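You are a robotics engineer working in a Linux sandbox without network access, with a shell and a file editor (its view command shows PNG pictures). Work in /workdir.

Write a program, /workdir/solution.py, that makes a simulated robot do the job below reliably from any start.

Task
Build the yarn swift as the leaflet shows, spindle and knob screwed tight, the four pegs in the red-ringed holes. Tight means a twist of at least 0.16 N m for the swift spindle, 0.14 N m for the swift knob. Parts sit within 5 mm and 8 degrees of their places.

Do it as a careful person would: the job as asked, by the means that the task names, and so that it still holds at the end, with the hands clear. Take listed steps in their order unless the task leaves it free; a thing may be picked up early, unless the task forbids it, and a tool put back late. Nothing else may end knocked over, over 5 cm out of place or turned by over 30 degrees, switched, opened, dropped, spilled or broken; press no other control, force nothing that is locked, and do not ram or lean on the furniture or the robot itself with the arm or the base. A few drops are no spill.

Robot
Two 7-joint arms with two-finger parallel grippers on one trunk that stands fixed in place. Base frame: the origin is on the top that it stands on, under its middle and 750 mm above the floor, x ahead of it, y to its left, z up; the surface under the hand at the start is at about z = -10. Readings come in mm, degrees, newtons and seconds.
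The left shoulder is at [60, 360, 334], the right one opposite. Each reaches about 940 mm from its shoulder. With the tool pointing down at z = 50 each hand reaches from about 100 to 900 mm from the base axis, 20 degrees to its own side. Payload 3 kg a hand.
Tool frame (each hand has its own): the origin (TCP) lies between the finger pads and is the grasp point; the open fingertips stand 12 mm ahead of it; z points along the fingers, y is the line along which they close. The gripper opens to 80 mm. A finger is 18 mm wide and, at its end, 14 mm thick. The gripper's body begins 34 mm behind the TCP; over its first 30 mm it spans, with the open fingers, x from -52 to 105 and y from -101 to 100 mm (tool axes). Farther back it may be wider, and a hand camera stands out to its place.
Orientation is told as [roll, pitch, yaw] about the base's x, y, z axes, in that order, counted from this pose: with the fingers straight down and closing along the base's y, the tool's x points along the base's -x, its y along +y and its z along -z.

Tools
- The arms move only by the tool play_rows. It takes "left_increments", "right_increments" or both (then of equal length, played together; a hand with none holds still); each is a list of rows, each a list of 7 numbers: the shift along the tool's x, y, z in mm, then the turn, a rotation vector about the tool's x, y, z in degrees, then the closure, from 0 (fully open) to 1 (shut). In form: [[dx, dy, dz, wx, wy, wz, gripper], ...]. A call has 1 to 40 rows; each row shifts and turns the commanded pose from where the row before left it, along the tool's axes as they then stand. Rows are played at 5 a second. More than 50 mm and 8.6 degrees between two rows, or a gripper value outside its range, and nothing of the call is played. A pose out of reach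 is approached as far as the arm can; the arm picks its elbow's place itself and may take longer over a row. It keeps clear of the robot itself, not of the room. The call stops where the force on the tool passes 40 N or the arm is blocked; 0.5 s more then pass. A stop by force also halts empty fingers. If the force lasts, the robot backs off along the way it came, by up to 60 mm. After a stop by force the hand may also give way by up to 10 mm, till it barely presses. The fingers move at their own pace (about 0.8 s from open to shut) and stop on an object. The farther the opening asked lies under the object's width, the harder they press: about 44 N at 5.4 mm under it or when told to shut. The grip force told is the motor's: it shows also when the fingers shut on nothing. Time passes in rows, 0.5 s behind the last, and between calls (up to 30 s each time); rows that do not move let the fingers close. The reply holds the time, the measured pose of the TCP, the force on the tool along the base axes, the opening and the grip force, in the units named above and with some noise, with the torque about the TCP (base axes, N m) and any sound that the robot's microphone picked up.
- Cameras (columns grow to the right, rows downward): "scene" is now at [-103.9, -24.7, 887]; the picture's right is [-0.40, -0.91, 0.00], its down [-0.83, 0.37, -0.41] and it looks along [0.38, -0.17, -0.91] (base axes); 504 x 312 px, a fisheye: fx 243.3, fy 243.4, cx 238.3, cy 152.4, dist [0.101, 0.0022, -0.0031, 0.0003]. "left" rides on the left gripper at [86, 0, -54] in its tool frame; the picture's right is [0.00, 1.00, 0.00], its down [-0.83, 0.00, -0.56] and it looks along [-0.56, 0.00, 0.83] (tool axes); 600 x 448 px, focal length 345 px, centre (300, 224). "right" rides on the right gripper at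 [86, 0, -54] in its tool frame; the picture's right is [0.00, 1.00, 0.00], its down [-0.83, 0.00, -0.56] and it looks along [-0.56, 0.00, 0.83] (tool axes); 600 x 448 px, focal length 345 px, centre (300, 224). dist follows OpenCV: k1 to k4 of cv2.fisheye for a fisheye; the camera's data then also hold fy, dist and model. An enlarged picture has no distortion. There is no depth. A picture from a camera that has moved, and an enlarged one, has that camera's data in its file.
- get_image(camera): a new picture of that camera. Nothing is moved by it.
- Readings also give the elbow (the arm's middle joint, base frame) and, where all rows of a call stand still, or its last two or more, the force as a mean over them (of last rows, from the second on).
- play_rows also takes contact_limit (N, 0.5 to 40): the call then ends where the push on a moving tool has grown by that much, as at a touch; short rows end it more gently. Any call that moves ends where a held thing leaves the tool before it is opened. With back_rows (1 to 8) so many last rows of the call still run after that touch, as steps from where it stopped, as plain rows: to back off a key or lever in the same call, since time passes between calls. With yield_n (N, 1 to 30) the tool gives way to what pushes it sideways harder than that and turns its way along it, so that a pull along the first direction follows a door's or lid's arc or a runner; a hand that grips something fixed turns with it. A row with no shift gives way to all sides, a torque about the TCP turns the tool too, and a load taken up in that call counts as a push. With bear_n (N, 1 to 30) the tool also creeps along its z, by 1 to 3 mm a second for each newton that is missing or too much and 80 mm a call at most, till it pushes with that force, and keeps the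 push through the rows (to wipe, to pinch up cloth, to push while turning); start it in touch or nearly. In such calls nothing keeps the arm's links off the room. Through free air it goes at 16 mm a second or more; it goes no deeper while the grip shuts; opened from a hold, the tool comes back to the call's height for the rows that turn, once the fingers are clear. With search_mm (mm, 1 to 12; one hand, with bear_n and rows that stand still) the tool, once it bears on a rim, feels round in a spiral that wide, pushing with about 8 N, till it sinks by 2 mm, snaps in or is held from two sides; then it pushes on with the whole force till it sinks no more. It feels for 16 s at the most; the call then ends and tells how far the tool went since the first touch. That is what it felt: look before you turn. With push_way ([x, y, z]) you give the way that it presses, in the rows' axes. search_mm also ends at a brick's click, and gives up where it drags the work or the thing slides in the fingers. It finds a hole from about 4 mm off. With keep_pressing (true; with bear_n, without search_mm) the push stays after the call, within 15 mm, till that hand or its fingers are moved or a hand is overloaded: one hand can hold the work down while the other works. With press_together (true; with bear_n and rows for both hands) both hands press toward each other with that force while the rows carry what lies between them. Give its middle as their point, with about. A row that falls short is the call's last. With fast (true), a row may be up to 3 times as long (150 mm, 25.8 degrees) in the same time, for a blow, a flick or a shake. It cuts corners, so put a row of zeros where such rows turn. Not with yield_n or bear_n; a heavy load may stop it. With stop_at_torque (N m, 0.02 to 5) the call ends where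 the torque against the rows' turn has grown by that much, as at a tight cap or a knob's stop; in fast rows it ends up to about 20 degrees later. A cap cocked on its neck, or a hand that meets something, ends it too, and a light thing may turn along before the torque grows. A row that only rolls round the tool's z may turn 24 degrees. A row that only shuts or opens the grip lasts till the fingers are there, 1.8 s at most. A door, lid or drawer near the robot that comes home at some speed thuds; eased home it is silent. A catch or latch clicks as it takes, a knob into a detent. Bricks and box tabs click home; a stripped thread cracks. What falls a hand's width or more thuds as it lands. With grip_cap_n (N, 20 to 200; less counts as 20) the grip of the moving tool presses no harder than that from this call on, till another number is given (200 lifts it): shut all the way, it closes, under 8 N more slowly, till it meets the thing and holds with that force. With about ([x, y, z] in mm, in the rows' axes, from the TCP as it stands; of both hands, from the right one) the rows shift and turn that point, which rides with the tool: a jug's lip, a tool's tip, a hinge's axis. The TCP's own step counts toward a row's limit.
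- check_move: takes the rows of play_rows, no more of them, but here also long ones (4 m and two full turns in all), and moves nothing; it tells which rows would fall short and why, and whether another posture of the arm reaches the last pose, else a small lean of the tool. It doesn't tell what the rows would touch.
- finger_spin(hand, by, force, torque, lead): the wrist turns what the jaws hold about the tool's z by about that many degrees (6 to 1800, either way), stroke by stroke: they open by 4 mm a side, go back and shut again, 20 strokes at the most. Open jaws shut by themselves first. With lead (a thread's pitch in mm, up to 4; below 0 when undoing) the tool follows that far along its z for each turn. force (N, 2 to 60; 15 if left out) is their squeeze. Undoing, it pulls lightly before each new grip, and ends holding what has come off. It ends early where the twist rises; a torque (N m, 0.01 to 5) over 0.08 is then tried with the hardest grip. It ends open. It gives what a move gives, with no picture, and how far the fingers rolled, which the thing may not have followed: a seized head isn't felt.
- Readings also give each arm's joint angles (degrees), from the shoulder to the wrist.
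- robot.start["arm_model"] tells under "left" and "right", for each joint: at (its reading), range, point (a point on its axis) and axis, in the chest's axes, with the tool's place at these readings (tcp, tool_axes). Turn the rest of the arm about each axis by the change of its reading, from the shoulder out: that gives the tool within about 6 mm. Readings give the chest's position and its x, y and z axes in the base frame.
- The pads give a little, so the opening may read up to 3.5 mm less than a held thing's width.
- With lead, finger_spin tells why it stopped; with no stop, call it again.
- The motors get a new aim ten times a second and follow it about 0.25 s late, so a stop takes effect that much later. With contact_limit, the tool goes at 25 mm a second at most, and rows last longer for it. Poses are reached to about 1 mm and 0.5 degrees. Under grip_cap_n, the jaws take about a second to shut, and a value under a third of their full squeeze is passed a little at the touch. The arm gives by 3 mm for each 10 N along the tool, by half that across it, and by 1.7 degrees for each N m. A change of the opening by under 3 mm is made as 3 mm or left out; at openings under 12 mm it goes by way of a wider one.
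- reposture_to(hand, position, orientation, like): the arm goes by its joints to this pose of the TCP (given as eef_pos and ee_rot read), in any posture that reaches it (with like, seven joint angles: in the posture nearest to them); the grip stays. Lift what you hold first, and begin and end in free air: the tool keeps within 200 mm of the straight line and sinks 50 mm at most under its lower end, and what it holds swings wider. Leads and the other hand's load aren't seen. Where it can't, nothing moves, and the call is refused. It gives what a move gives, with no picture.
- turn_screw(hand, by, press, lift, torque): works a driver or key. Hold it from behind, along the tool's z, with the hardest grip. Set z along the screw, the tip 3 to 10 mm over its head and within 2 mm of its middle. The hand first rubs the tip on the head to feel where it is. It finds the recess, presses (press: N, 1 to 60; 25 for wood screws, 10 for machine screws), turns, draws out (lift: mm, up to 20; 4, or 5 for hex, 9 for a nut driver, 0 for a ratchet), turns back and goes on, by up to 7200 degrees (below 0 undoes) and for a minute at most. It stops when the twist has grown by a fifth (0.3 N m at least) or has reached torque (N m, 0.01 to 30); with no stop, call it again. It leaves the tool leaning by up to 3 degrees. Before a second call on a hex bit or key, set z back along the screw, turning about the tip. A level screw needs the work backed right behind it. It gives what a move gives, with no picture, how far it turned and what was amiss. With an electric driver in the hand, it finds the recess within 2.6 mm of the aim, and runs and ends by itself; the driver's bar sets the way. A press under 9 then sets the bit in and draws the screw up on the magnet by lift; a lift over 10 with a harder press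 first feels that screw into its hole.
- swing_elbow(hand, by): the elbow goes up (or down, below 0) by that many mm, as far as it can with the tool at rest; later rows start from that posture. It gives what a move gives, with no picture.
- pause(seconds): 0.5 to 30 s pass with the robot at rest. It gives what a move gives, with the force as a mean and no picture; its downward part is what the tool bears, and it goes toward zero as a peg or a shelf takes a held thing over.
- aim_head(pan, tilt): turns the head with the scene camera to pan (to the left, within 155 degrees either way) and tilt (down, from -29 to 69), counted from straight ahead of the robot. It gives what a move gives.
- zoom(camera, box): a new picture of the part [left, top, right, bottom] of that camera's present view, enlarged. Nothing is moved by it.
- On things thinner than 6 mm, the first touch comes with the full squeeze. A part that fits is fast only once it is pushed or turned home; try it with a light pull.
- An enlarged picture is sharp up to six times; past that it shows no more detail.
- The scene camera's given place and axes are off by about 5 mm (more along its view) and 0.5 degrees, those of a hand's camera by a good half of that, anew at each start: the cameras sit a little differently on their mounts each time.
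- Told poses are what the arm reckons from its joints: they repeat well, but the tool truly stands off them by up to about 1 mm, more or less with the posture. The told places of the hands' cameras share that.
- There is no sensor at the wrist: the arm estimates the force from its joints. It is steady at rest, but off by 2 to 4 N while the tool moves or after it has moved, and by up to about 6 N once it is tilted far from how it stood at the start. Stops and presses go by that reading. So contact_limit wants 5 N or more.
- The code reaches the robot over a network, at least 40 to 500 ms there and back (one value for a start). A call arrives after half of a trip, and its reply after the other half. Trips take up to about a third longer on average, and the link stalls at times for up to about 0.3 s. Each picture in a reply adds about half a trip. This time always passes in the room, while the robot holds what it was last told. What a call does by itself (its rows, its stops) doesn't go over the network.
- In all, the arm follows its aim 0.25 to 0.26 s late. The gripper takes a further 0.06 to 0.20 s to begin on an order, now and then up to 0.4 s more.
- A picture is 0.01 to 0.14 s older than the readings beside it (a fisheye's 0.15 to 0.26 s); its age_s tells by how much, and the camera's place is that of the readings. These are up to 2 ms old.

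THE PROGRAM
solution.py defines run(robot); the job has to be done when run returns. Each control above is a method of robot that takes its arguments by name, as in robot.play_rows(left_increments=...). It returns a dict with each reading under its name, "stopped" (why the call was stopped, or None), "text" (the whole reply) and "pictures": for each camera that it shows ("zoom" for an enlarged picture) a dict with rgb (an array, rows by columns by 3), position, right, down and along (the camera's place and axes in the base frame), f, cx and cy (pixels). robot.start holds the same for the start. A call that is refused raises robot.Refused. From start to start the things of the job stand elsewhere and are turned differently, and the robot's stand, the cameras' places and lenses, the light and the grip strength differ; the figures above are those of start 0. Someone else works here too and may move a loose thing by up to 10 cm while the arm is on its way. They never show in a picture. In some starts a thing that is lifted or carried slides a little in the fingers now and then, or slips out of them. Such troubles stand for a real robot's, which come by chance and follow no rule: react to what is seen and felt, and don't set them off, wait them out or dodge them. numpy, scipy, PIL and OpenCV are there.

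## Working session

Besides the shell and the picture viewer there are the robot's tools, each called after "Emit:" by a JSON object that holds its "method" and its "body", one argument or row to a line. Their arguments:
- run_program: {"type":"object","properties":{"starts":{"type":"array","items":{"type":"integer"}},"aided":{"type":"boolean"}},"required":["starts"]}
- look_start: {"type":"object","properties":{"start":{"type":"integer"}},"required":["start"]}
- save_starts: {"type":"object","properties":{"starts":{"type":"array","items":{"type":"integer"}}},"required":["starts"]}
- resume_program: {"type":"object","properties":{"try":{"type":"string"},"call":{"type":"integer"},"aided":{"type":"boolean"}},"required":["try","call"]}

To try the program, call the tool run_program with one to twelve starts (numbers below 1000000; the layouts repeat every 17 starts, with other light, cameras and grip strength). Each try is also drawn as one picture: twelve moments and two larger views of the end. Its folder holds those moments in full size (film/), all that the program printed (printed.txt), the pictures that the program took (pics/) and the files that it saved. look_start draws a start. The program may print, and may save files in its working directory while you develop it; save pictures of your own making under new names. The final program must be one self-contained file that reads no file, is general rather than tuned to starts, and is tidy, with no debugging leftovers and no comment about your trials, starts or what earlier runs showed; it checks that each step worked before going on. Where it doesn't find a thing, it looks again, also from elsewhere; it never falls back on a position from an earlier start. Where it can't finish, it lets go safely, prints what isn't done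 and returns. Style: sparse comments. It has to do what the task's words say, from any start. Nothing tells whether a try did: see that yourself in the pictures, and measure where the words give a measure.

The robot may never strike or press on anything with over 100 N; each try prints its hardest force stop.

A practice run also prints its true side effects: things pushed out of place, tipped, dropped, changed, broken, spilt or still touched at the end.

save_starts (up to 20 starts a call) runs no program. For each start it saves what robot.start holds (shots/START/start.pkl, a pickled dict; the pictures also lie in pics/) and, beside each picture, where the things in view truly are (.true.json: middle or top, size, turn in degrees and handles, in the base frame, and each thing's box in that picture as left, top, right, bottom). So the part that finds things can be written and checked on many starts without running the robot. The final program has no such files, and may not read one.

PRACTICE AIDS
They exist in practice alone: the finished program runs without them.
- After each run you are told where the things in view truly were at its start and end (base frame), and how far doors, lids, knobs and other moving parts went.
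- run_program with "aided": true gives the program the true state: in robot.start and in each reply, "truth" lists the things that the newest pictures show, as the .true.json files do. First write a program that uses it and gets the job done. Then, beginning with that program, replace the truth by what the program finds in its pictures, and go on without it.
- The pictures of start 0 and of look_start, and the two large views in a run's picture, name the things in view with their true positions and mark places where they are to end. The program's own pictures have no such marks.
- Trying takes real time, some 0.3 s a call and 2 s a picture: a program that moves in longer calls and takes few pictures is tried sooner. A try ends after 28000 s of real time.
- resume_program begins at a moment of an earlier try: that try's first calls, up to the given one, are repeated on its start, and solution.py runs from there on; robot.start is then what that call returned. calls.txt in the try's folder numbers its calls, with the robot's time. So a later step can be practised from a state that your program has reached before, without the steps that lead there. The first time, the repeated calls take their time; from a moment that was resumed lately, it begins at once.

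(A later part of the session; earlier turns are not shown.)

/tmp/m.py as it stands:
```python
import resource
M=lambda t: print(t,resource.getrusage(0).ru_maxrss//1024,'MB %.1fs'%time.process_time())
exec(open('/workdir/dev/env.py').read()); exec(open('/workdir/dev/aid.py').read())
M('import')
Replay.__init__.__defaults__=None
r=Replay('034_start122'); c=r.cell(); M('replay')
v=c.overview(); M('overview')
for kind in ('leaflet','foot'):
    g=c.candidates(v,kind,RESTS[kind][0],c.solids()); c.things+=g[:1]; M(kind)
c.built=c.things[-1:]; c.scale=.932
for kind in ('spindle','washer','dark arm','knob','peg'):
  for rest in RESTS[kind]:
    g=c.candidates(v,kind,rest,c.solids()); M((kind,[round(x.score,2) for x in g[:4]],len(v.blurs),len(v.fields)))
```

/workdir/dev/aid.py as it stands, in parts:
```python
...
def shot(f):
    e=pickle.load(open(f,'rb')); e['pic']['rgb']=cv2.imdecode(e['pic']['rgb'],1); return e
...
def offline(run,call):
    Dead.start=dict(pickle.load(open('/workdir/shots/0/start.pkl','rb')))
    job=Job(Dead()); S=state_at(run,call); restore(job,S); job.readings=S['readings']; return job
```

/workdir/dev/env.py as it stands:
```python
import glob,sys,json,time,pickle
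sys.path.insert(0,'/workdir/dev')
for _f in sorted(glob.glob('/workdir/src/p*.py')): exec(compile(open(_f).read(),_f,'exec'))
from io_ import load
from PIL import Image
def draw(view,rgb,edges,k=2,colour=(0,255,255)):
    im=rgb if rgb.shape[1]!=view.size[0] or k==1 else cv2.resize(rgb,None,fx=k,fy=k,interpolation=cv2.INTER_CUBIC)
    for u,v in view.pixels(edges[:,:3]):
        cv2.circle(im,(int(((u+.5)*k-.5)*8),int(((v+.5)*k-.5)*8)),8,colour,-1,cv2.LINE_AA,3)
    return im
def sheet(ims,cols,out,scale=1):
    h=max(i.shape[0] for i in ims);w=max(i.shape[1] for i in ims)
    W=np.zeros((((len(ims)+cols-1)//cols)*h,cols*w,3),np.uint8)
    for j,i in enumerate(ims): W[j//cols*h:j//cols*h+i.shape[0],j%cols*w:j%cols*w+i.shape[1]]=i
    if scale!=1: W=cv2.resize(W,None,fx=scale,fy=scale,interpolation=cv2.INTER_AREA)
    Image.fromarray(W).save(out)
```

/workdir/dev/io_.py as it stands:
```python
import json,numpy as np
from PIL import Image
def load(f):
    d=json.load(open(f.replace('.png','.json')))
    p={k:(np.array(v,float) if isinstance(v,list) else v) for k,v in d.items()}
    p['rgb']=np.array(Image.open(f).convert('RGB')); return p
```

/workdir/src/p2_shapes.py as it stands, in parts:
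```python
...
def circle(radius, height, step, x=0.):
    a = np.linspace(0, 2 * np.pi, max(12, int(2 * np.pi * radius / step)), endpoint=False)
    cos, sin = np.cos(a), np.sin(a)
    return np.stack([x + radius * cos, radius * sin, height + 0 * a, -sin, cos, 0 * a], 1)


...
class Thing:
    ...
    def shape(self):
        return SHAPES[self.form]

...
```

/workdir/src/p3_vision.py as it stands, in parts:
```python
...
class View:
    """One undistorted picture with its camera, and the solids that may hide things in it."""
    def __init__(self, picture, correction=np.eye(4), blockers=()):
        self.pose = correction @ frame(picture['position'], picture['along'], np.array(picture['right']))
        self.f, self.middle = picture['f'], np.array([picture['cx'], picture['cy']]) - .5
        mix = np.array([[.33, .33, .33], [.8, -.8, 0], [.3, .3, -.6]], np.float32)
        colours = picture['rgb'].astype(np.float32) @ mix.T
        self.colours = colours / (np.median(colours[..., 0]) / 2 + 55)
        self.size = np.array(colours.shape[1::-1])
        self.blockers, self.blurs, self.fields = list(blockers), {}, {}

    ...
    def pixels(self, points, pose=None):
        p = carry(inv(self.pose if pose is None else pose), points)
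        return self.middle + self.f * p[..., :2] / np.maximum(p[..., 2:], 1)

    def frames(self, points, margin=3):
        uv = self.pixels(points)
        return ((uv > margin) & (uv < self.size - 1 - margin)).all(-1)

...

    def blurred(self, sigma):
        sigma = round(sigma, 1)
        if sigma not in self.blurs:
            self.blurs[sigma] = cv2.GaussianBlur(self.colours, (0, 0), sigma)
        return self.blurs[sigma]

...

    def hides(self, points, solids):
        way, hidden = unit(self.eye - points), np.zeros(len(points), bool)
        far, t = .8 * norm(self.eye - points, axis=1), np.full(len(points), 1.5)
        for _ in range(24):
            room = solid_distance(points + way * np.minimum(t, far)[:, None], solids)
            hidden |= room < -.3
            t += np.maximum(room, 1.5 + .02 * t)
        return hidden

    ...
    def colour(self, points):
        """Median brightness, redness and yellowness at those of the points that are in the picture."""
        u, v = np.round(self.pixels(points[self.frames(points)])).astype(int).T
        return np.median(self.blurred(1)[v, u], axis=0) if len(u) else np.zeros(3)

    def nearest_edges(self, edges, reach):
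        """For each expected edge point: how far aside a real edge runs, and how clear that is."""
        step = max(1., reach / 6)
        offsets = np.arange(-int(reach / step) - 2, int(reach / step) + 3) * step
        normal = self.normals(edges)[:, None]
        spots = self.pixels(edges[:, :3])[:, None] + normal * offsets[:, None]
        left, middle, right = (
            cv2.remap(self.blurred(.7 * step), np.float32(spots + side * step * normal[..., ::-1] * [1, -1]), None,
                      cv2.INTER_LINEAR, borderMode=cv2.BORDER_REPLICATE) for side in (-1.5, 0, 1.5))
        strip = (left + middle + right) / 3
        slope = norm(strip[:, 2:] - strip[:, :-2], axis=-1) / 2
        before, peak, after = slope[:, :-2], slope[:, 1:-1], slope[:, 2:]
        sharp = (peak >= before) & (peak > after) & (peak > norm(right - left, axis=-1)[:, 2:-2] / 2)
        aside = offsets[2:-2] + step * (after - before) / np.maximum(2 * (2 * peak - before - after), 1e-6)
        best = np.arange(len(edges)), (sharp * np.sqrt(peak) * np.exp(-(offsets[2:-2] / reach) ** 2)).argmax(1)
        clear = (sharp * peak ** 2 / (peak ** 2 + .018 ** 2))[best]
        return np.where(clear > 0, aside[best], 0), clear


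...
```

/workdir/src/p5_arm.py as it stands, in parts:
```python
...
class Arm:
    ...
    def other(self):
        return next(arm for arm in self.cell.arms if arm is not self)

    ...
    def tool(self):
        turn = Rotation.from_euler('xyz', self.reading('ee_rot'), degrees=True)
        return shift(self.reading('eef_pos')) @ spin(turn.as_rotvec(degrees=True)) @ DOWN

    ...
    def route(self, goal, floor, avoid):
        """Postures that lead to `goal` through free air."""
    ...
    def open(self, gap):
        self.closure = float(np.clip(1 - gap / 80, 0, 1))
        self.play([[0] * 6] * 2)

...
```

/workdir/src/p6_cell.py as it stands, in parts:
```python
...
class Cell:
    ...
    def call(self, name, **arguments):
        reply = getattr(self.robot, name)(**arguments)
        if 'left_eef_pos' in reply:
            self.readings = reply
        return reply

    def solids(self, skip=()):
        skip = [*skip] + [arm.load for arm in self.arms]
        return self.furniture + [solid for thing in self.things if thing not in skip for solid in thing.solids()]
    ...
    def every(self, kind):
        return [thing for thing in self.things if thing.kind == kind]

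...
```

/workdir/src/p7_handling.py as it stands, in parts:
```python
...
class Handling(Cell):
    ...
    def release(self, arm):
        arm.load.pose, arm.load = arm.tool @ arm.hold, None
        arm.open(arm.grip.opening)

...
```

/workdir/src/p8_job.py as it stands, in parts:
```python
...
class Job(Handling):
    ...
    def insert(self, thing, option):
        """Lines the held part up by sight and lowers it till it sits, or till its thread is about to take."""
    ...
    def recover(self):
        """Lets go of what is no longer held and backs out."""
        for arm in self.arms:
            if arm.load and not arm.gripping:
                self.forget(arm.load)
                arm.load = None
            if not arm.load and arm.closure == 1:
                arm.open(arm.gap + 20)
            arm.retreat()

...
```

```bash
cd /workdir && python - <<'E'
s=open('src/p3_vision.py').read()
s=s.replace("self.blockers, self.blurs, self.fields = list(blockers), {}, {}","self.blockers, self.fields = list(blockers), {}")
a=s.index("    def blurred("); b=s.index("    def hides(")
s=s[:a]+'''    def sample(self, pixels, sigma):
        """The blurred colours at an array of pixels."""
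        flat = pixels.reshape(-1, 2)
        low = np.clip(flat.min(0) - 3 * sigma - 1, 0, self.size - 2).astype(int)
        high = np.clip(flat.max(0) + 3 * sigma + 2, low + 2, self.size).astype(int)
        patch = cv2.GaussianBlur(self.colours[low[1]:high[1], low[0]:high[0]], (0, 0), sigma)
        grid = np.float32(pixels - low).reshape(-1, *pixels.shape[-2:])
        return cv2.remap(patch, grid, None, cv2.INTER_LINEAR, borderMode=cv2.BORDER_REPLICATE).reshape(*pixels.shape[:-1], 3)

    def field(self, spread):
        """The direction of the edges round each pixel, as a vector of twice their angle."""
        spread = 2 ** (round(2 * np.log2(spread)) / 2)
        if spread not in self.fields:
            sigma, uu, vv, uv = max(.7, spread / 3), 0, 0, 0
            for channel in cv2.split(self.colours):
                smooth = cv2.GaussianBlur(channel, (0, 0), sigma)
                du, dv = (cv2.Sobel(smooth, -1, *way, scale=sigma / 8) for way in ((1, 0), (0, 1)))
                uu, vv, uv = uu + du * du, vv + dv * dv, uv + du * dv
            field = np.dstack([uu - vv, 2 * uv]) / (uu + vv + .02 ** 2 + 3 * np.median(uu + vv))[..., None]
            self.fields = dict([*self.fields.items()][-2:])
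            self.fields[spread] = cv2.GaussianBlur(field, (0, 0), spread)
        return self.fields[spread]

'''+s[b:]
s=s.replace("""        u, v = np.round(self.pixels(points[self.frames(points)])).astype(int).T
        return np.median(self.blurred(1)[v, u], axis=0) if len(u) else np.zeros(3)
""","""        points = points[self.frames(points)]
        return np.median(self.sample(self.pixels(points), 1), axis=0) if len(points) else np.zeros(3)
""")
s=s.replace("""        left, middle, right = (
            cv2.remap(self.blurred(.7 * step), np.float32(spots + side * step * normal[..., ::-1] * [1, -1]), None,
                      cv2.INTER_LINEAR, borderMode=cv2.BORDER_REPLICATE) for side in (-1.5, 0, 1.5))
""","""        along = 1.5 * step * normal[..., ::-1] * [1, -1]
        left, middle, right = self.sample(np.stack([spots - along, spots, spots + along]), .7 * step)
""")
open('src/p3_vision.py','w').write(s)
E
python /tmp/m.py | sed 's/np.float64//g;s/len(v.blurs),//' 2>&1 | tail -3; sed -i 's/len(v.blurs),//' /tmp/m.py; python -m cProfile -o /tmp/prof /tmp/m.py | sed 's/np.float64//g' | tail -4; python -c "
import pstats; pstats.Stats('/tmp/prof').sort_stats('tottime').print_stats(9)" | tail -13 | cut -c1-130; grep "take\|gap" runs/034_start119/log.txt
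```

```text
overview 144 MB 0.8s
leaflet 209 MB 6.2s
foot 243 MB 10.3s
('knob', [(0.5)], 3) 274 MB 40.6s
('knob', [(0.44), (0.38)], 3) 274 MB 43.8s
('peg', [(0.66), (0.66), (0.62), (0.57)], 3) 274 MB 45.3s
('peg', [(0.47), (0.46), (0.45), (0.39)], 3) 274 MB 55.0s

   ncalls  tottime  percall  cumtime  percall filename:lineno(function)
    26067    7.318    0.000   15.557    0.001 /workdir/src/p1_geometry.py:87(solid_distance)
    52134    6.427    0.000    6.427    0.000 /workdir/src/p1_geometry.py:96(corner)
    13389    6.048    0.000    6.048    0.000 {remap}
       18    2.962    0.165   29.417    1.634 /workdir/src/p3_vision.py:157(search)
   181804    1.841    0.000    6.577    0.000 /workdir/src/p2_shapes.py:10(stroke)
    37290    1.805    0.000    1.805    0.000 /workdir/src/p3_vision.py:172(<genexpr>)
     5964    1.356    0.000    6.411    0.001 /workdir/src/p2_shapes.py:36(outline)
   299894    1.256    0.000    1.256    0.000 {method 'reduce' of 'numpy.ufunc' objects}


 126 take spindle left cost 148 tilt 0 [  0.   0. 170.] [ 90.  13.   1. 126.  -0.  41. -25.]
 141  gap 37.6 of 38.1 26.7 [0.2 1.5 2.6]Traceback (most recent call last):
  File "/tmp/m.py", line 13, in <module>
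    g=c.candidates(v,kind,rest,c.solids()); M((kind,[round(x.score,2) for x in g[:4]],len(v.blurs),len(v.fields)))
                                                                                          ^^^^^^^
AttributeError: 'View' object has no attribute 'blurs'
```

```bash
cd /workdir && cat > /tmp/h.py <<'E'
exec(open('/workdir/dev/env.py').read()); exec(open('/workdir/dev/aid.py').read())
np.set_printoptions(precision=2,suppress=True,linewidth=200)
import re
for run,n,i in (('034_start124',130,1),('034_start126',285,1),('034_start126',354,1),('034_start126',435,0)):
    c=offline(run,n); a=c.arms[i]; print(a.joints,a.tool[:3,3],a.tool[:3,2],a.other.parked,end=' ')
    try: print(len(a.route(REST,c.floor,[])))
    except Setback as e: print(e)
for d in sorted(glob.glob('runs/034*')):
    try: L=open(d+'/log.txt').read()
    except: continue
    out=[]
    for n,kind in re.findall(r'(\d+)  track . (\w+ arm) True',L):
        n=int(n); c=offline(d[5:],n+1); e=shot(f'{d}/d/{n:04d}.pkl'); a=c.arms[e['args']['camera']=='right']; c.readings=e['readings']
        v=View(e['pic'],a.tool@a.mount_error@inv(a.tool)); t=c.every(kind)[0]
        ring,wood=(v.colour(np.vstack([t.at(x,0,22)+circle(r*t.scale,0,3)[:,:3] for x in(-140,140)])) for r in (8.2,13))
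        out.append('%s %.2f'%(kind[0],(wood[0]+.05)/(ring[0]+.05)))
    print(d,*out)
E
python /tmp/h.py
```

```text
[-98.1 -26.1 -12.8 164.6   4.6  43.9  67. ] [ -33.  -675.9  208.2] [ 0.16 -0.   -0.99] True no free way for the right arm
[-108.6  -54.1   -5.   161.7   -8.6   64.  -153.7] [ -72.7 -631.3  356.1] [-0.12 -0.11 -0.99] True 2
[-108.7  -54.1   -5.   161.7   -8.5   64.1 -153.9] [ -72.6 -631.   356.3] [-0.11 -0.11 -0.99] True 2
[ 49.3 -44.9   0.3  95.    0.1 130.1 -45.5] [165.6 234.  718.7] [ 0.  0. -1.] True 2
runs/034_start119 d 0.80 p 1.64
runs/034_start120 d 0.90 p 1.57
runs/034_start123 d 0.89 p 1.69 d 0.78 d 1.00 p 1.74 p 1.00
runs/034_start124 d 0.87 p 1.34
runs/034_start125 d 1.54 p 0.87
runs/034_start126 d 0.85 p 1.38
```

```bash
cd /workdir && python - <<'E'
import sys; sys.path.insert(0,'/workdir/dev')
from ed import edit
edit('p6',("            self.readings = reply\n","""            self.readings = reply
            for arm in self.arms:
                if arm.load:
                    arm.load.pose = arm.tool @ arm.hold
"""))
edit('p7',("        arm.load.pose, arm.load = arm.tool @ arm.hold, None\n","        arm.load = None\n"))
edit('/workdir/dev/trial.py',("    builtins.print('built',len(J[0].built)-1,'setbacks',[l[:4].strip()+l[12:] for l in L if 'SETBACK' in l][:8])\n",""))
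E
cat > dev/rep.sh <<'E'
#!/bin/bash
for d in /workdir/runs/$1_start*; do s=${d##*start}; echo "== $s (L$((s%17))) added $(grep -c ADDED $d/log.txt) F=$(grep -m1 ' gap ' $d/log.txt | awk '{print $6}') $(grep twist $d/log.txt | awk '{printf "%s ",$3}')"; grep "SETBACK\|GAP\|VERDICT\|refused\|sound\|heard\|Error\|set_down" $d/log.txt | cut -c1-170 | head -${2:-9}; done
E
chmod +x dev/rep.sh; cat > solution.py <<'E'
exec(open('/workdir/dev/trial.py').read())
STOP['setbacks']=5
E
```

```text
(no output)
```

Emit:
{"method": "run_program", "body": {
  "starts": [119,120,121,122,123,124,125,126],
  "aided": true
}}

```text
start 119: the program ran to its end; ended at 1181 s after 675 calls; force stops 0; side effects: none; picture: runs/036_start119/film.png
truly, at the start (base frame, mm): limestone swift foot middle [281.0, -1.0, 27.0], turned 4.0 degrees; brass washer middle [466.0, -21.0, 18.0], turned -75.0 degrees; dark swift arm middle [333.0, 203.0, 2.0], turned 3.0 degrees; pale swift arm middle [383.0, 384.0, 2.0], turned 3.0 degrees; skein peg middle [278.0, -253.0, 57.0], turned -102.0 degrees; skein peg middle [267.0, -305.0, 57.0], turned -102.0 degrees; skein peg middle [255.0, -357.0, 57.0], turned -102.0 degrees; skein peg middle [244.0, -408.0, 57.0], turned -102.0 degrees; swift spindle middle [38.0, -211.0, 9.0], turned 63.0 degrees; swift knob middle [448.0, -295.0, 9.0], turned 8.0 degrees; washer block middle [466.0, -21.0, 7.0], turned -75.0 degrees; leaflet middle [663.0, -336.0, 127.0], turned -100.0 degrees; peg block middle [261.0, -331.0, 1.0], turned -102.0 degrees
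truly, at the end (base frame, mm): limestone swift foot middle [281.0, -1.0, 27.0], turned 4.0 degrees; brass washer middle [281.0, 0.0, 142.0], turned 104.0 degrees; dark swift arm middle [281.0, 0.0, 156.0], turned -136.0 degrees; pale swift arm middle [281.0, 0.0, 156.0], turned 134.0 degrees; skein peg middle [388.0, 103.0, 214.0], turned -178.0 degrees; skein peg middle [179.0, 104.0, 214.0], turned -86.0 degrees; skein peg middle [175.0, -102.0, 213.0], turned -61.0 degrees; skein peg middle [384.0, -106.0, 212.0], turned 180.0 degrees; swift spindle middle [281.0, -1.0, 116.0], turned -76.0 degrees; swift knob middle [281.0, -1.0, 189.0], turned 48.0 degrees

start 120: the program ran to its end; ended at 1349 s after 780 calls; force stops 0; side effects: none; picture: runs/036_start120/film.png
truly, at the start (base frame, mm): limestone swift foot middle [408.0, 264.0, 25.0], turned 91.0 degrees; brass washer middle [413.0, 108.0, 17.0], turned -70.0 degrees; dark swift arm middle [335.0, 427.0, 3.0], turned 13.0 degrees; pale swift arm middle [185.0, 520.0, 3.0], turned 0.0 degrees; skein peg middle [141.0, -7.0, 51.0], turned -86.0 degrees; skein peg middle [145.0, -53.0, 51.0], turned -86.0 degrees; skein peg middle [148.0, -100.0, 51.0], turned -86.0 degrees; skein peg middle [152.0, -146.0, 51.0], turned -86.0 degrees; swift spindle middle [387.0, -139.0, 10.0], turned 60.0 degrees; swift knob middle [234.0, 188.0, 10.0], turned 67.0 degrees; leaflet middle [658.0, 146.0, 119.0], turned -82.0 degrees; washer block middle [413.0, 108.0, 8.0], turned -70.0 degrees
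truly, at the end (base frame, mm): limestone swift foot middle [409.0, 263.0, 25.0], turned 86.0 degrees; brass washer middle [409.0, 263.0, 126.0], turned -81.0 degrees; dark swift arm middle [408.0, 263.0, 138.0], turned -41.0 degrees; pale swift arm middle [408.0, 263.0, 138.0], turned 49.0 degrees; skein peg middle [312.0, 346.0, 190.0], turned 169.0 degrees; skein peg middle [493.0, 360.0, 187.0], turned -8.0 degrees; skein peg middle [326.0, 166.0, 188.0], turned 147.0 degrees; skein peg middle [506.0, 179.0, 188.0], turned -38.0 degrees; swift spindle middle [409.0, 263.0, 103.0], turned 106.0 degrees; swift knob middle [409.0, 263.0, 167.0], turned -56.0 degrees

start 121: the program ran to its end; ended at 441 s after 315 calls; force stops 1, the hardest at 60 N; side effects: none; picture: runs/036_start121/film.png
truly, at the start (base frame, mm): limestone swift foot middle [361.0, 22.0, 30.0], turned 120.0 degrees; brass washer middle [178.0, -97.0, 21.0], turned -131.0 degrees; dark swift arm middle [410.0, 174.0, 6.0], turned -40.0 degrees; pale swift arm middle [429.0, 383.0, 6.0], turned 169.0 degrees; skein peg middle [69.0, -130.0, 58.0], turned -136.0 degrees; skein peg middle [34.0, -165.0, 58.0], turned -136.0 degrees; skein peg middle [-2.0, -200.0, 58.0], turned -136.0 degrees; skein peg middle [-37.0, -234.0, 58.0], turned -136.0 degrees; swift spindle middle [165.0, 43.0, 13.0], turned -135.0 degrees; swift knob middle [129.0, -208.0, 13.0], turned -165.0 degrees; leaflet middle [289.0, -413.0, 136.0], turned -124.0 degrees; washer block middle [178.0, -97.0, 11.0], turned -131.0 degrees
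truly, at the end (base frame, mm): limestone swift foot middle [361.0, 22.0, 30.0], turned 120.0 degrees; brass washer middle [178.0, -97.0, 21.0], turned -131.0 degrees; dark swift arm middle [410.0, 174.0, 6.0], turned -40.0 degrees; pale swift arm middle [429.0, 383.0, 6.0], turned 169.0 degrees; skein peg middle [69.0, -130.0, 58.0], turned -136.0 degrees; skein peg middle [34.0, -165.0, 58.0], turned -136.0 degrees; skein peg middle [-2.0, -200.0, 58.0], turned -136.0 degrees; skein peg middle [-37.0, -234.0, 58.0], turned -136.0 degrees; swift spindle middle [165.0, 43.0, 13.0], turned -135.0 degrees; swift knob middle [129.0, -208.0, 13.0], turned -165.0 degrees; leaflet middle [289.0, -413.0, 136.0], turned -124.0 degrees

start 122: the program ran to its end; ended at 1075 s after 636 calls; force stops 0; side effects: none; picture: runs/036_start122/film.png
truly, at the start (base frame, mm): limestone swift foot middle [357.0, 127.0, 28.0], turned 87.0 degrees; brass washer middle [272.0, -65.0, 20.0], turned -77.0 degrees; dark swift arm middle [319.0, 285.0, 6.0], turned -174.0 degrees; pale swift arm middle [368.0, 454.0, 6.0], turned 175.0 degrees; skein peg middle [90.0, -72.0, 54.0], turned -57.0 degrees; skein peg middle [116.0, -111.0, 54.0], turned -57.0 degrees; skein peg middle [141.0, -150.0, 54.0], turned -57.0 degrees; skein peg middle [167.0, -189.0, 54.0], turned -57.0 degrees; swift spindle middle [382.0, -141.0, 12.0], turned -79.0 degrees; swift knob middle [281.0, -147.0, 12.0], turned 67.0 degrees; leaflet middle [671.0, -177.0, 122.0], turned -104.0 degrees; washer block middle [272.0, -65.0, 10.0], turned -77.0 degrees
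truly, at the end (base frame, mm): limestone swift foot middle [357.0, 127.0, 28.0], turned 87.0 degrees; dark swift arm middle [357.0, 127.0, 141.0], turned -19.0 degrees; pale swift arm middle [357.0, 127.0, 141.0], turned 71.0 degrees; skein peg middle [399.0, 249.0, 191.0], turned -46.0 degrees; skein peg middle [477.0, 86.0, 191.0], turned 164.0 degrees; skein peg middle [316.0, 4.0, 191.0], turned -107.0 degrees; skein peg middle [235.0, 167.0, 194.0], turned -11.0 degrees; swift spindle middle [357.0, 127.0, 106.0], turned -169.0 degrees; swift knob middle [357.0, 127.0, 170.0], turned -64.0 degrees

start 123: the program ran to its end; ended at 988 s after 602 calls; force stops 0; side effects: none; picture: runs/036_start123/film.png
truly, at the start (base frame, mm): limestone swift foot middle [198.0, 162.0, 32.0], turned 159.0 degrees; brass washer middle [432.0, 9.0, 23.0], turned -58.0 degrees; dark swift arm middle [354.0, 406.0, 7.0], turned 173.0 degrees; pale swift arm middle [479.0, 548.0, 7.0], turned -177.0 degrees; skein peg middle [264.0, -20.0, 63.0], turned -85.0 degrees; skein peg middle [268.0, -74.0, 63.0], turned -85.0 degrees; skein peg middle [273.0, -128.0, 63.0], turned -85.0 degrees; skein peg middle [278.0, -182.0, 63.0], turned -85.0 degrees; swift spindle middle [405.0, -155.0, 14.0], turned -107.0 degrees; swift knob middle [188.0, -2.0, 14.0], turned -47.0 degrees; leaflet middle [688.0, -143.0, 126.0], turned -78.0 degrees; washer block middle [432.0, 9.0, 12.0], turned -58.0 degrees
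truly, at the end (base frame, mm): limestone swift foot middle [198.0, 162.0, 32.0], turned 159.0 degrees; dark swift arm middle [198.0, 162.0, 164.0], turned 75.0 degrees; pale swift arm middle [198.0, 162.0, 164.0], turned 165.0 degrees; skein peg middle [236.0, 307.0, 221.0], turned -70.0 degrees; skein peg middle [53.0, 201.0, 223.0], turned 168.0 degrees; skein peg middle [161.0, 16.0, 221.0], turned -40.0 degrees; skein peg middle [343.0, 125.0, 221.0], turned -41.0 degrees; swift spindle middle [198.0, 162.0, 123.0], turned -134.0 degrees; swift knob middle [198.0, 162.0, 197.0], turned -54.0 degrees

start 124: the program ran to its end; ended at 1004 s after 623 calls; force stops 0; side effects: none; picture: runs/036_start124/film.png
truly, at the start (base frame, mm): limestone swift foot middle [386.0, 263.0, 30.0], turned -108.0 degrees; brass washer middle [450.0, 87.0, 21.0], turned -113.0 degrees; dark swift arm middle [333.0, 411.0, 5.0], turned 5.0 degrees; pale swift arm middle [383.0, 562.0, 5.0], turned 20.0 degrees; skein peg middle [160.0, 39.0, 59.0], turned -104.0 degrees; skein peg middle [147.0, -11.0, 59.0], turned -104.0 degrees; skein peg middle [135.0, -61.0, 59.0], turned -104.0 degrees; skein peg middle [122.0, -111.0, 59.0], turned -104.0 degrees; swift spindle middle [438.0, -66.0, 13.0], turned 91.0 degrees; swift knob middle [241.0, 192.0, 13.0], turned -5.0 degrees; leaflet middle [664.0, 66.0, 122.0], turned -79.0 degrees; washer block middle [450.0, 87.0, 11.0], turned -113.0 degrees
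truly, at the end (base frame, mm): limestone swift foot middle [386.0, 263.0, 30.0], turned -108.0 degrees; dark swift arm middle [386.0, 264.0, 154.0], turned -120.0 degrees; pale swift arm middle [386.0, 264.0, 154.0], turned -30.0 degrees; skein peg middle [264.0, 335.0, 209.0], turned 44.0 degrees; skein peg middle [507.0, 193.0, 209.0], turned -75.0 degrees; skein peg middle [314.0, 142.0, 210.0], turned -15.0 degrees; skein peg middle [456.0, 386.0, 210.0], turned -135.0 degrees; swift spindle middle [386.0, 263.0, 116.0], turned 14.0 degrees; swift knob middle [386.0, 263.0, 186.0], turned 98.0 degrees

start 125: the program ran to its end; ended at 1732 s after 856 calls; force stops 0; side effects: swift peg1 is still touched; picture: runs/036_start125/film.png
truly, at the start (base frame, mm): limestone swift foot middle [259.0, -221.0, 28.0], turned 83.0 degrees; brass washer middle [385.0, -436.0, 20.0], turned -90.0 degrees; dark swift arm middle [359.0, -64.0, 5.0], turned 8.0 degrees; pale swift arm middle [251.0, 56.0, 5.0], turned -167.0 degrees; swift spindle middle [453.0, -250.0, 12.0], turned 175.0 degrees; swift knob middle [448.0, -554.0, 12.0], turned -109.0 degrees; washer block middle [385.0, -436.0, 10.0], turned -90.0 degrees; leaflet middle [721.0, -360.0, 133.0], turned -81.0 degrees
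truly, at the end (base frame, mm): limestone swift foot middle [258.0, -221.0, 28.0], turned 83.0 degrees; brass washer middle [259.0, -220.0, 137.0], turned -61.0 degrees; dark swift arm middle [258.0, -220.0, 150.0], turned 3.0 degrees; pale swift arm middle [258.0, -220.0, 150.0], turned 93.0 degrees; skein peg middle [277.0, -528.0, 56.0], turned -119.0 degrees; skein peg middle [122.0, -223.0, 208.0], turned 1.0 degrees; skein peg middle [247.0, -82.0, 201.0], turned 35.0 degrees; skein peg middle [390.0, -212.0, 214.0], turned -29.0 degrees; swift spindle middle [258.0, -221.0, 111.0], turned -179.0 degrees; washer block middle [385.0, -436.0, 10.0], turned -90.0 degrees

start 126: the program ran to its end; ended at 192 s after 146 calls; force stops 0; side effects: none; picture: runs/036_start126/film.png
truly, at the start (base frame, mm): limestone swift foot middle [171.0, 53.0, 30.0], turned 6.0 degrees; brass washer middle [440.0, 65.0, 21.0], turned -124.0 degrees; dark swift arm middle [420.0, 254.0, 5.0], turned -4.0 degrees; pale swift arm middle [405.0, 406.0, 5.0], turned 22.0 degrees; skein peg middle [214.0, -151.0, 60.0], turned -96.0 degrees; skein peg middle [208.0, -204.0, 60.0], turned -96.0 degrees; skein peg middle [202.0, -256.0, 60.0], turned -96.0 degrees; skein peg middle [196.0, -308.0, 60.0], turned -96.0 degrees; swift spindle middle [440.0, -122.0, 12.0], turned -88.0 degrees; swift knob middle [442.0, -262.0, 12.0], turned -101.0 degrees; leaflet middle [626.0, -53.0, 120.0], turned -81.0 degrees; washer block middle [440.0, 65.0, 10.0], turned -124.0 degrees; peg block middle [205.0, -230.0, 4.0], turned -96.0 degrees
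truly, at the end (base frame, mm): limestone swift foot middle [171.0, 53.0, 30.0], turned 6.0 degrees; brass washer middle [440.0, 65.0, 21.0], turned -124.0 degrees; dark swift arm middle [420.0, 254.0, 5.0], turned -4.0 degrees; pale swift arm middle [405.0, 406.0, 5.0], turned 22.0 degrees; skein peg middle [214.0, -151.0, 60.0], turned -96.0 degrees; skein peg middle [208.0, -204.0, 60.0], turned -96.0 degrees; skein peg middle [202.0, -256.0, 60.0], turned -96.0 degrees; skein peg middle [196.0, -308.0, 60.0], turned -96.0 degrees; swift spindle middle [445.0, -125.0, 12.0], turned 4.0 degrees; swift knob middle [442.0, -262.0, 12.0], turned -101.0 degrees; leaflet middle [626.0, -53.0, 120.0], turned -81.0 degrees; washer block middle [440.0, 65.0, 10.0], turned -124.0 degrees; peg block middle [205.0, -230.0, 4.0], turned -96.0 degrees
```

```bash
/workdir/dev/rep.sh 036
```

```text
== 119 (L0) added 9 F=26.5 0.26 0.26 
 674 VERDICT sp 0/0/0 br 1/0/0 da 1/0/0 pa 1/0/0 kn 0/0/0 sk 1/2/1 sk -2/2/4 sk -2/1/2 sk -1/0/0
== 120 (L1) added 9 F=39.0 0.03 0.24 0.02 0.48 
 600 SETBACK the swift is not where it was
 625 SETBACK the swift is not where it was
 779 VERDICT sp 0/0/0 br 0/0/0 da 1/0/0 pa 1/0/0 kn 0/0/0 sk -2/3/4 sk -1/-0/1 sk -2/1/4 sk -1/1/1
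== 121 (L2) added 0 F= 
  95   refused reposture_to it found no way there; nothing moved
  96   refused reposture_to it found no way there; nothing moved
  97   refused reposture_to it found no way there; nothing moved
  97 SETBACK the left arm found no way
 144   refused reposture_to it found no way there; nothing moved
 144   refused reposture_to it found no way there; nothing moved
 145   refused reposture_to it found no way there; nothing moved
 145 SETBACK the left arm found no way
 173 SETBACK the right arm was stopped: stopped (right hand): the force on the tool passed its limit at 60 N (the readings are from after the stop); the commanded pose is
== 122 (L3) added 9 F=34.1 0.27 0.39 
 373 SETBACK the knob has moved
 635 VERDICT sp 0/1/0 da 0/1/0 pa 0/1/0 kn 0/1/0 sk -1/2/2 sk -3/2/4 sk -0/2/1 sk -2/5/4
== 123 (L4) added 9 F=22.4 0.23 0.26 
 273 set_down right
 601 VERDICT sp 0/-0/0 da 0/-0/0 pa 0/-0/0 kn 0/-1/0 sk -2/-1/2 sk -1/1/1 sk -1/-1/1 sk -2/-1/1
== 124 (L5) added 9 F=23.0 0.26 0.22 
 622 VERDICT sp 0/1/0 da 1/0/0 pa 1/0/0 kn 0/0/0 sk -2/1/3 sk -3/1/4 sk -2/2/2 sk -2/2/2
== 125 (L6) added 7 F=39.4 0.00 0.39 0.06 0.55 
 308 set_down right
 400 set_down right
 650 SETBACK the hole under the peg has no red ring
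 663 SETBACK the hole under the peg has no red ring
 711 SETBACK the peg did not go in
 759 SETBACK the peg did not go in
 807 SETBACK the peg did not go in
 855 SETBACK the peg did not go in
== 126 (L7) added 0 F=29.6 
 127   GAP left spindle 37.4 6.4 play_rows [ 441.8 -156.7  131.1]
 127    heard: thud
 130 SETBACK the spindle is not seen in the hand
 133 SETBACK the spindle is not seen in the hand
 136 SETBACK the spindle is not seen in the hand
 139 SETBACK the spindle is not seen in the hand
 142 SETBACK the spindle is not seen in the hand
 145 SETBACK the spindle is not seen in the hand
```

```bash
cd /workdir && wc -l src/*.py && cat src/p1*.py src/p2*.py
```

```text
  107 src/p1_geometry.py
  187 src/p2_shapes.py
  193 src/p3_vision.py
  148 src/p4_kinematics.py
  298 src/p5_arm.py
  236 src/p6_cell.py
  220 src/p7_handling.py
  302 src/p8_job.py
 1691 total
"""Builds the yarn swift: spindle, washer, dark arm, pale arm, knob and four pegs.

Things are found by matching the edges of their shapes in the pictures. Each move is planned
against a model of the arms and the things, and each step is checked by sight or touch.
Lengths are in mm, angles in degrees, poses are 4 x 4 matrices in the base frame.
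"""
import itertools
from collections import namedtuple

import cv2
import numpy as np
from numpy.linalg import inv, norm
from scipy.sparse.csgraph import dijkstra
from scipy.spatial import Delaunay, cKDTree
from scipy.spatial.transform import Rotation

X, Y, Z = np.eye(3)
DOWN = np.diag([-1., 1., -1., 1.])


class Setback(Exception):
    """A step did not work out and may be tried again."""


# ---------------------------------------------------------------- geometry

def unit(v):
    return v / np.maximum(norm(v, axis=-1, keepdims=True), 1e-9)


def dot(a, b):
    return (a * b).sum(-1)


def shift(*p):
    T = np.eye(4)
    T[:3, 3] = np.ravel(p)
    return T


def spin(axis, angle=1.):
    T = np.eye(4)
    T[:3, :3] = Rotation.from_rotvec(np.multiply(axis, angle), degrees=True).as_matrix()
    return T


def frame(origin, z, x):
    T = shift(origin)
    z = unit(np.array(z, float))
    x = unit(x - z * dot(z, np.array(x)))
    T[:3, :3] = np.stack([x, np.cross(z, x), z], 1)
    return T


def carry(T, points):
    return np.asarray(points) @ np.swapaxes(T[..., :3, :3], -1, -2) + (
        T[..., None, :3, 3] if T.ndim > 2 else T[:3, 3])


def carry_edges(T, edges):
    return np.hstack([carry(T, edges[:, :3]), edges[:, 3:] @ T[:3, :3].T])


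def rotvec(T):
    return Rotation.from_matrix(T[..., :3, :3]).as_rotvec(degrees=True)


def heading(v):
    return np.degrees(np.arctan2(v[1], v[0]))


def lean(T):
    return np.degrees(np.arccos(np.clip(T[2, 2], -1, 1)))


def near(A, B, distance, angle):
    return norm(A[:3, 3] - B[:3, 3]) < distance and norm(rotvec(inv(A) @ B)) < angle


def between(A, B, step, angle=8.):
    """Poses on the straight way from A to B, both included."""
    turn, way = rotvec(inv(A) @ B), B[:3, 3] - A[:3, 3]
    count = int(np.ceil(max(norm(way) / step, norm(turn) / angle, 1)))
    return [shift(way * t) @ A @ spin(turn, t) for t in np.linspace(0, 1, count + 1)]


def solid_distance(points, solids):
    """Distance to the nearest solid; a solid is (pose, half sizes, radius added in its plan)."""
    if not solids:
        return np.full(points.shape[:-1], 1e3)
    poses, half, radius = (np.array(part, np.float32) for part in zip(*solids))
    flat = points.reshape(-1, 3).astype(np.float32)
    local = np.swapaxes(poses[:, :3, :3], 1, 2) @ (flat.T - poses[:, :3, 3:])
    x, y, z = np.swapaxes(abs(local) - half[..., None], 0, 1)

    def corner(a, b):
        return np.sqrt(np.maximum(a, 0) ** 2 + np.maximum(b, 0) ** 2) + np.minimum(np.maximum(a, b), 0)
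    return corner(corner(x, y) - radius[:, None], z).min(0).reshape(points.shape[:-1])


def drum(radius, low, high, x=0., y=0.):
    return shift(x, y, (low + high) / 2), np.array([0, 0, (high - low) / 2]), radius


def brick(low, high, radius=0.):
    return shift(np.add(low, high) / 2), np.subtract(high, low) / 2, radius


# ---------------------------------------------------------------- shapes, at the kit's nominal size

def circle(radius, height, step, x=0.):
    a = np.linspace(0, 2 * np.pi, max(12, int(2 * np.pi * radius / step)), endpoint=False)
    cos, sin = np.cos(a), np.sin(a)
    return np.stack([x + radius * cos, radius * sin, height + 0 * a, -sin, cos, 0 * a], 1)


def stroke(a, b, step):
    a, way = np.array(a, float), np.subtract(b, a)
    count = max(1, int(round(norm(way) / step)))
    t = (np.arange(count)[:, None] + .5) / count
    return np.hstack([a + t * way, np.tile(unit(way), (count, 1))])


class Shape:
    """Gives its edges as rows of a point and a direction."""

    def edges(self, eye, step):
        edges = np.vstack(self.outline(eye, step))
        rays = edges[:, None, :3] + unit(eye - edges[:, None, :3]) * np.geomspace(.6, 130, 30)[:, None]
        return edges[~self.holds(*np.moveaxis(rays, -1, 0)).any(1)]


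class Turned(Shape):
    """A turned part. Its profile lists radius, height and whether a line shows there."""

    def __init__(self, profile, solids, rings=()):
        self.r, self.h, self.line = np.array([(0, profile[0][1], 0), *profile, (0, profile[-1][1], 0)]).T
        self.solids, self.rings = solids, rings

    def holds(self, x, y, z):
        return np.hypot(x, y) < np.interp(z, self.h + 1e-4 * np.arange(len(self.h)), self.r) - .25

    def outline(self, eye, step):
        r, h, dr, dh = self.r, self.h, np.diff(self.r), np.diff(self.h)
        parts = [circle(*ring, step) for ring in self.rings]
        for i in range(1, len(r) - 1):
            ring = circle(r[i], h[i], step)
            reach = ring[:, :2] @ eye[:2] / r[i] - r[i]
            below, above = (dh[k] * reach > dr[k] * (eye[2] - h[i]) for k in (i - 1, i))
            parts.append(ring[(below != above) | (below & (self.line[i] > 0))])
            if dh[i] > 0:
                cos = (r[i] + dr[i] / dh[i] * (eye[2] - h[i])) / max(norm(eye[:2]), 1e-6)
                for a in np.arctan2(eye[1], eye[0]) + np.arccos(cos) * np.array([-1, 1]) if abs(cos) < 1 else ():
                    parts.append(stroke(*[(r[k] * np.cos(a), r[k] * np.sin(a), h[k]) for k in (i, i + 1)], step))
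        return parts


class Bar(Shape):
    """An arm of the swift, along x, with its notch up or down."""
    HOLES, RINGED, THICK = (110, 140, 170), 140, 22.
    solids = [brick((-190, -15, 0), (190, 15, 22))]

    def __init__(self, notch_up):
        self.notch_up = notch_up

    def holds(self, x, y, z):
        notch = (abs(x) < 16) & ((z > 10.7) if self.notch_up else (z < 11.3))
        return (abs(x) < 189.7) & (abs(y) < 14.7) & (z > .3) & (z < 21.7) & ~notch

    def outline(self, eye, step):
        back, face = (0, 22) if self.notch_up else (22, 0)
        parts = [circle(6.5, 11 if self.notch_up else 22, step / 2)]
        for s in (-1, 1):
            parts += [circle(5.5, 22, step / 2, s * x) for x in self.HOLES]
            parts += [circle(10.5, 22, step / 2, s * self.RINGED), stroke((-190, s * 15, back), (190, s * 15, back), step * 2),
                      stroke((-15, s * 15, 11), (15, s * 15, 11), step), stroke((s * 17, -15, 22), (s * 17, 15, 22), step)]
            parts += [stroke((s * 17, y, face), (s * 190, y, face), step * 2) for y in (-15, 15)]
            parts += [stroke((s * 190, -15, z), (s * 190, 15, z), step) for z in (0, 22)]
        return parts


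class Tent(Shape):
    """The leaflet: its front edge lies along x and it leans back toward y."""
    solids = [(shift(0, 79, 131) @ spin(X, 60), np.array([218, 160, 12]), 0.), brick((-218, 142, 0), (218, 200, 262))]

    def holds(self, x, y, z):
        return z < -1

    def outline(self, eye, step):
        corners = [(-213, 0, 2), (213, 0, 2), (213, 151, 268), (-213, 151, 268)]
        facing = dot(unit(eye), [0, -.87, .49]) > .55
        return [stroke(corners[i - 1], corners[i], step) for i in range(4)] if facing else [np.zeros((0, 6))]


PEG_TOP = [(9, 16, 1), (9, 21, 0), (6.5, 29, 0), (6.5, 99.8, 0), (9.3, 108.1, 0), (6, 116, 1)]
PEG_SOLIDS = [drum(9, 16, 24), drum(6.5, 0, 116), drum(9.3, 104, 114)]
STANDS = {'washer on block': [drum(32, -24, -16), drum(14, -24, 0), drum(6, 0, 8)], 'peg in block': [drum(38, -5, 16)]}
SHAPES = {
    'foot': Turned([(83, 0, 0), (84.9, 1.7, 0), (84.8, 31, 0), (81.8, 36, 0), (60.6, 49.7, 0), (21.8, 52.3, 1),
                    (21.8, 55.7, 1), (4.9, 56, 0), (4.9, 67, 0), (4.2, 67.7, 0), (3.9, 69.8, 1)],
                   [drum(85, 0, 38), drum(70, 0, 48), drum(22, 0, 55), drum(5, 0, 70)]),
    'spindle': Turned([(16, 0, 1), (16, 16, 1), (18, 24.8, 0), (18, 60, 0), (13.1, 68.2, 0), (18, 78, 0),
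                       (18, 85.2, 1), (5.9, 85.3, 0), (5.9, 113.2, 1), (4, 113.4, 0), (4, 123.5, 0), (3.3, 125, 1)],
                      [drum(18, 0, 85), drum(6, 0, 125)]),
    'washer': Turned([(28, 0, 1), (28, 4, 1)], [drum(28, 0, 4)], rings=[(6.5, 4)]),
    'washer on block': Turned([(31.3, -24, 0), (32, -23.2, 0), (32, -16.6, 0), (31, -16, 0), (14, -16, 0), (14, 0, 0),
                               (28, 0, 1), (28, 4, 1)], [drum(28, 0, 4)] + STANDS['washer on block'], rings=[(6.5, 4)]),
    'knob': Turned([(11, 0, 1), (11, 13, 0), (15.9, 17.1, 0), (15.9, 28.7, 0), (14.3, 31.7, 0), (6, 36, 0)],
                   [drum(11, 0, 36), drum(16, 15, 33)]),
    'peg': Turned([(3.5, 0, 0), (5, 2.5, 0), (5, 16, 0)] + PEG_TOP, PEG_SOLIDS),
    'peg in block': Turned(PEG_TOP, PEG_SOLIDS + STANDS['peg in block']),
    'ring': Turned([(10.5, 21.9, 0), (10.5, 22, 1)], [], rings=[(5.6, 22)]),
    'dark arm': Bar(notch_up=True),
    'pale arm': Bar(notch_up=False),
    'leaflet': Tent(),
}


def lying(radius, middle):
    return shift(0, 0, radius) @ spin(Y, 90) @ shift(0, 0, -middle)


# The ways in which a thing can rest on the table, the usual one first:
# its shape, its pose, the step of the turns to try, and the slack of the search.
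RESTS = {
    'foot': [('foot', np.eye(4), 360, 5.)],
    'washer': [('washer on block', shift(0, 0, 24), 360, 2.), ('washer', np.eye(4), 360, 2.)],
    'knob': [('knob', np.eye(4), 360, 2.), ('knob', lying(16, 20), 20, 2.)],
    'spindle': [('spindle', lying(18, 55), 7.5, 3.), ('spindle', np.eye(4), 360, 2.)],
    'peg': [('peg in block', shift(0, 0, 5), 360, 1.6), ('peg', lying(9.2, 58), 6, 2.5)],
    'leaflet': [('leaflet', np.eye(4), 5, 12.)],
}
for _kind in ('dark arm', 'pale arm'):
    RESTS[_kind] = [(_kind, shift(-Bar.RINGED, 0, 0), 2, 3.), (_kind, shift(0, 11, 15) @ spin(X, 90), 3, 5.),
                    (_kind, shift(0, 0, 22) @ spin(X, 180), 3, 5.)]


def scaled(T, scale):
    return shift(T[:3, 3] * (scale - 1)) @ T


def place_solids(T, solids, scale=1.):
    return [(T @ scaled(P, scale), half * scale, r * scale) for P, half, r in solids]


class Thing:
    def __init__(self, kind, form, pose, scale, score=0.):
        self.kind, self.form, self.pose, self.scale, self.score = kind, form, pose, scale, score
        self.paleness = 0.

    def moved(self, move, score=0.):
        growth = norm(move[:3, 0])
        return Thing(self.kind, self.form, move @ self.pose / [growth, growth, growth, 1], self.scale * growth, score)

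    @property
    def shape(self):
        return SHAPES[self.form]

    @property
    def is_bar(self):
        return isinstance(self.shape, Bar)

    @property
    def spot(self):
        return self.pose[:3, 3]

    @property
    def spine(self):
        return carry(self.pose, self.balls()[:, :3])

    @property
    def middle(self):
        return self.spine.mean(0)

    def at(self, *point):
        return carry(self.pose, np.multiply(point, self.scale))

    def solids(self):
        return place_solids(self.pose, self.shape.solids, self.scale)

    def edges(self, eye, step, move=np.eye(4)):
        T = move @ self.pose * [self.scale, self.scale, self.scale, 1]
        return carry_edges(T, self.shape.edges(carry(inv(T), eye), step))

    def balls(self):
        """Balls that cover it, in its own frame."""
        if isinstance(self.shape, Turned):
            radius, low, high = self.shape.r.max(), self.shape.h[0], self.shape.h[-1]
            end = min(radius, high - low) / 2
            balls = [(0, 0, z, radius) for z in np.linspace(low + end, high - end, 6)]
        else:
            balls = [(x, 0, 11, 19) for x in np.linspace(-178, 178, 15)]
        return np.column_stack([np.multiply(balls, self.scale), np.full(len(balls), 25)])
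```

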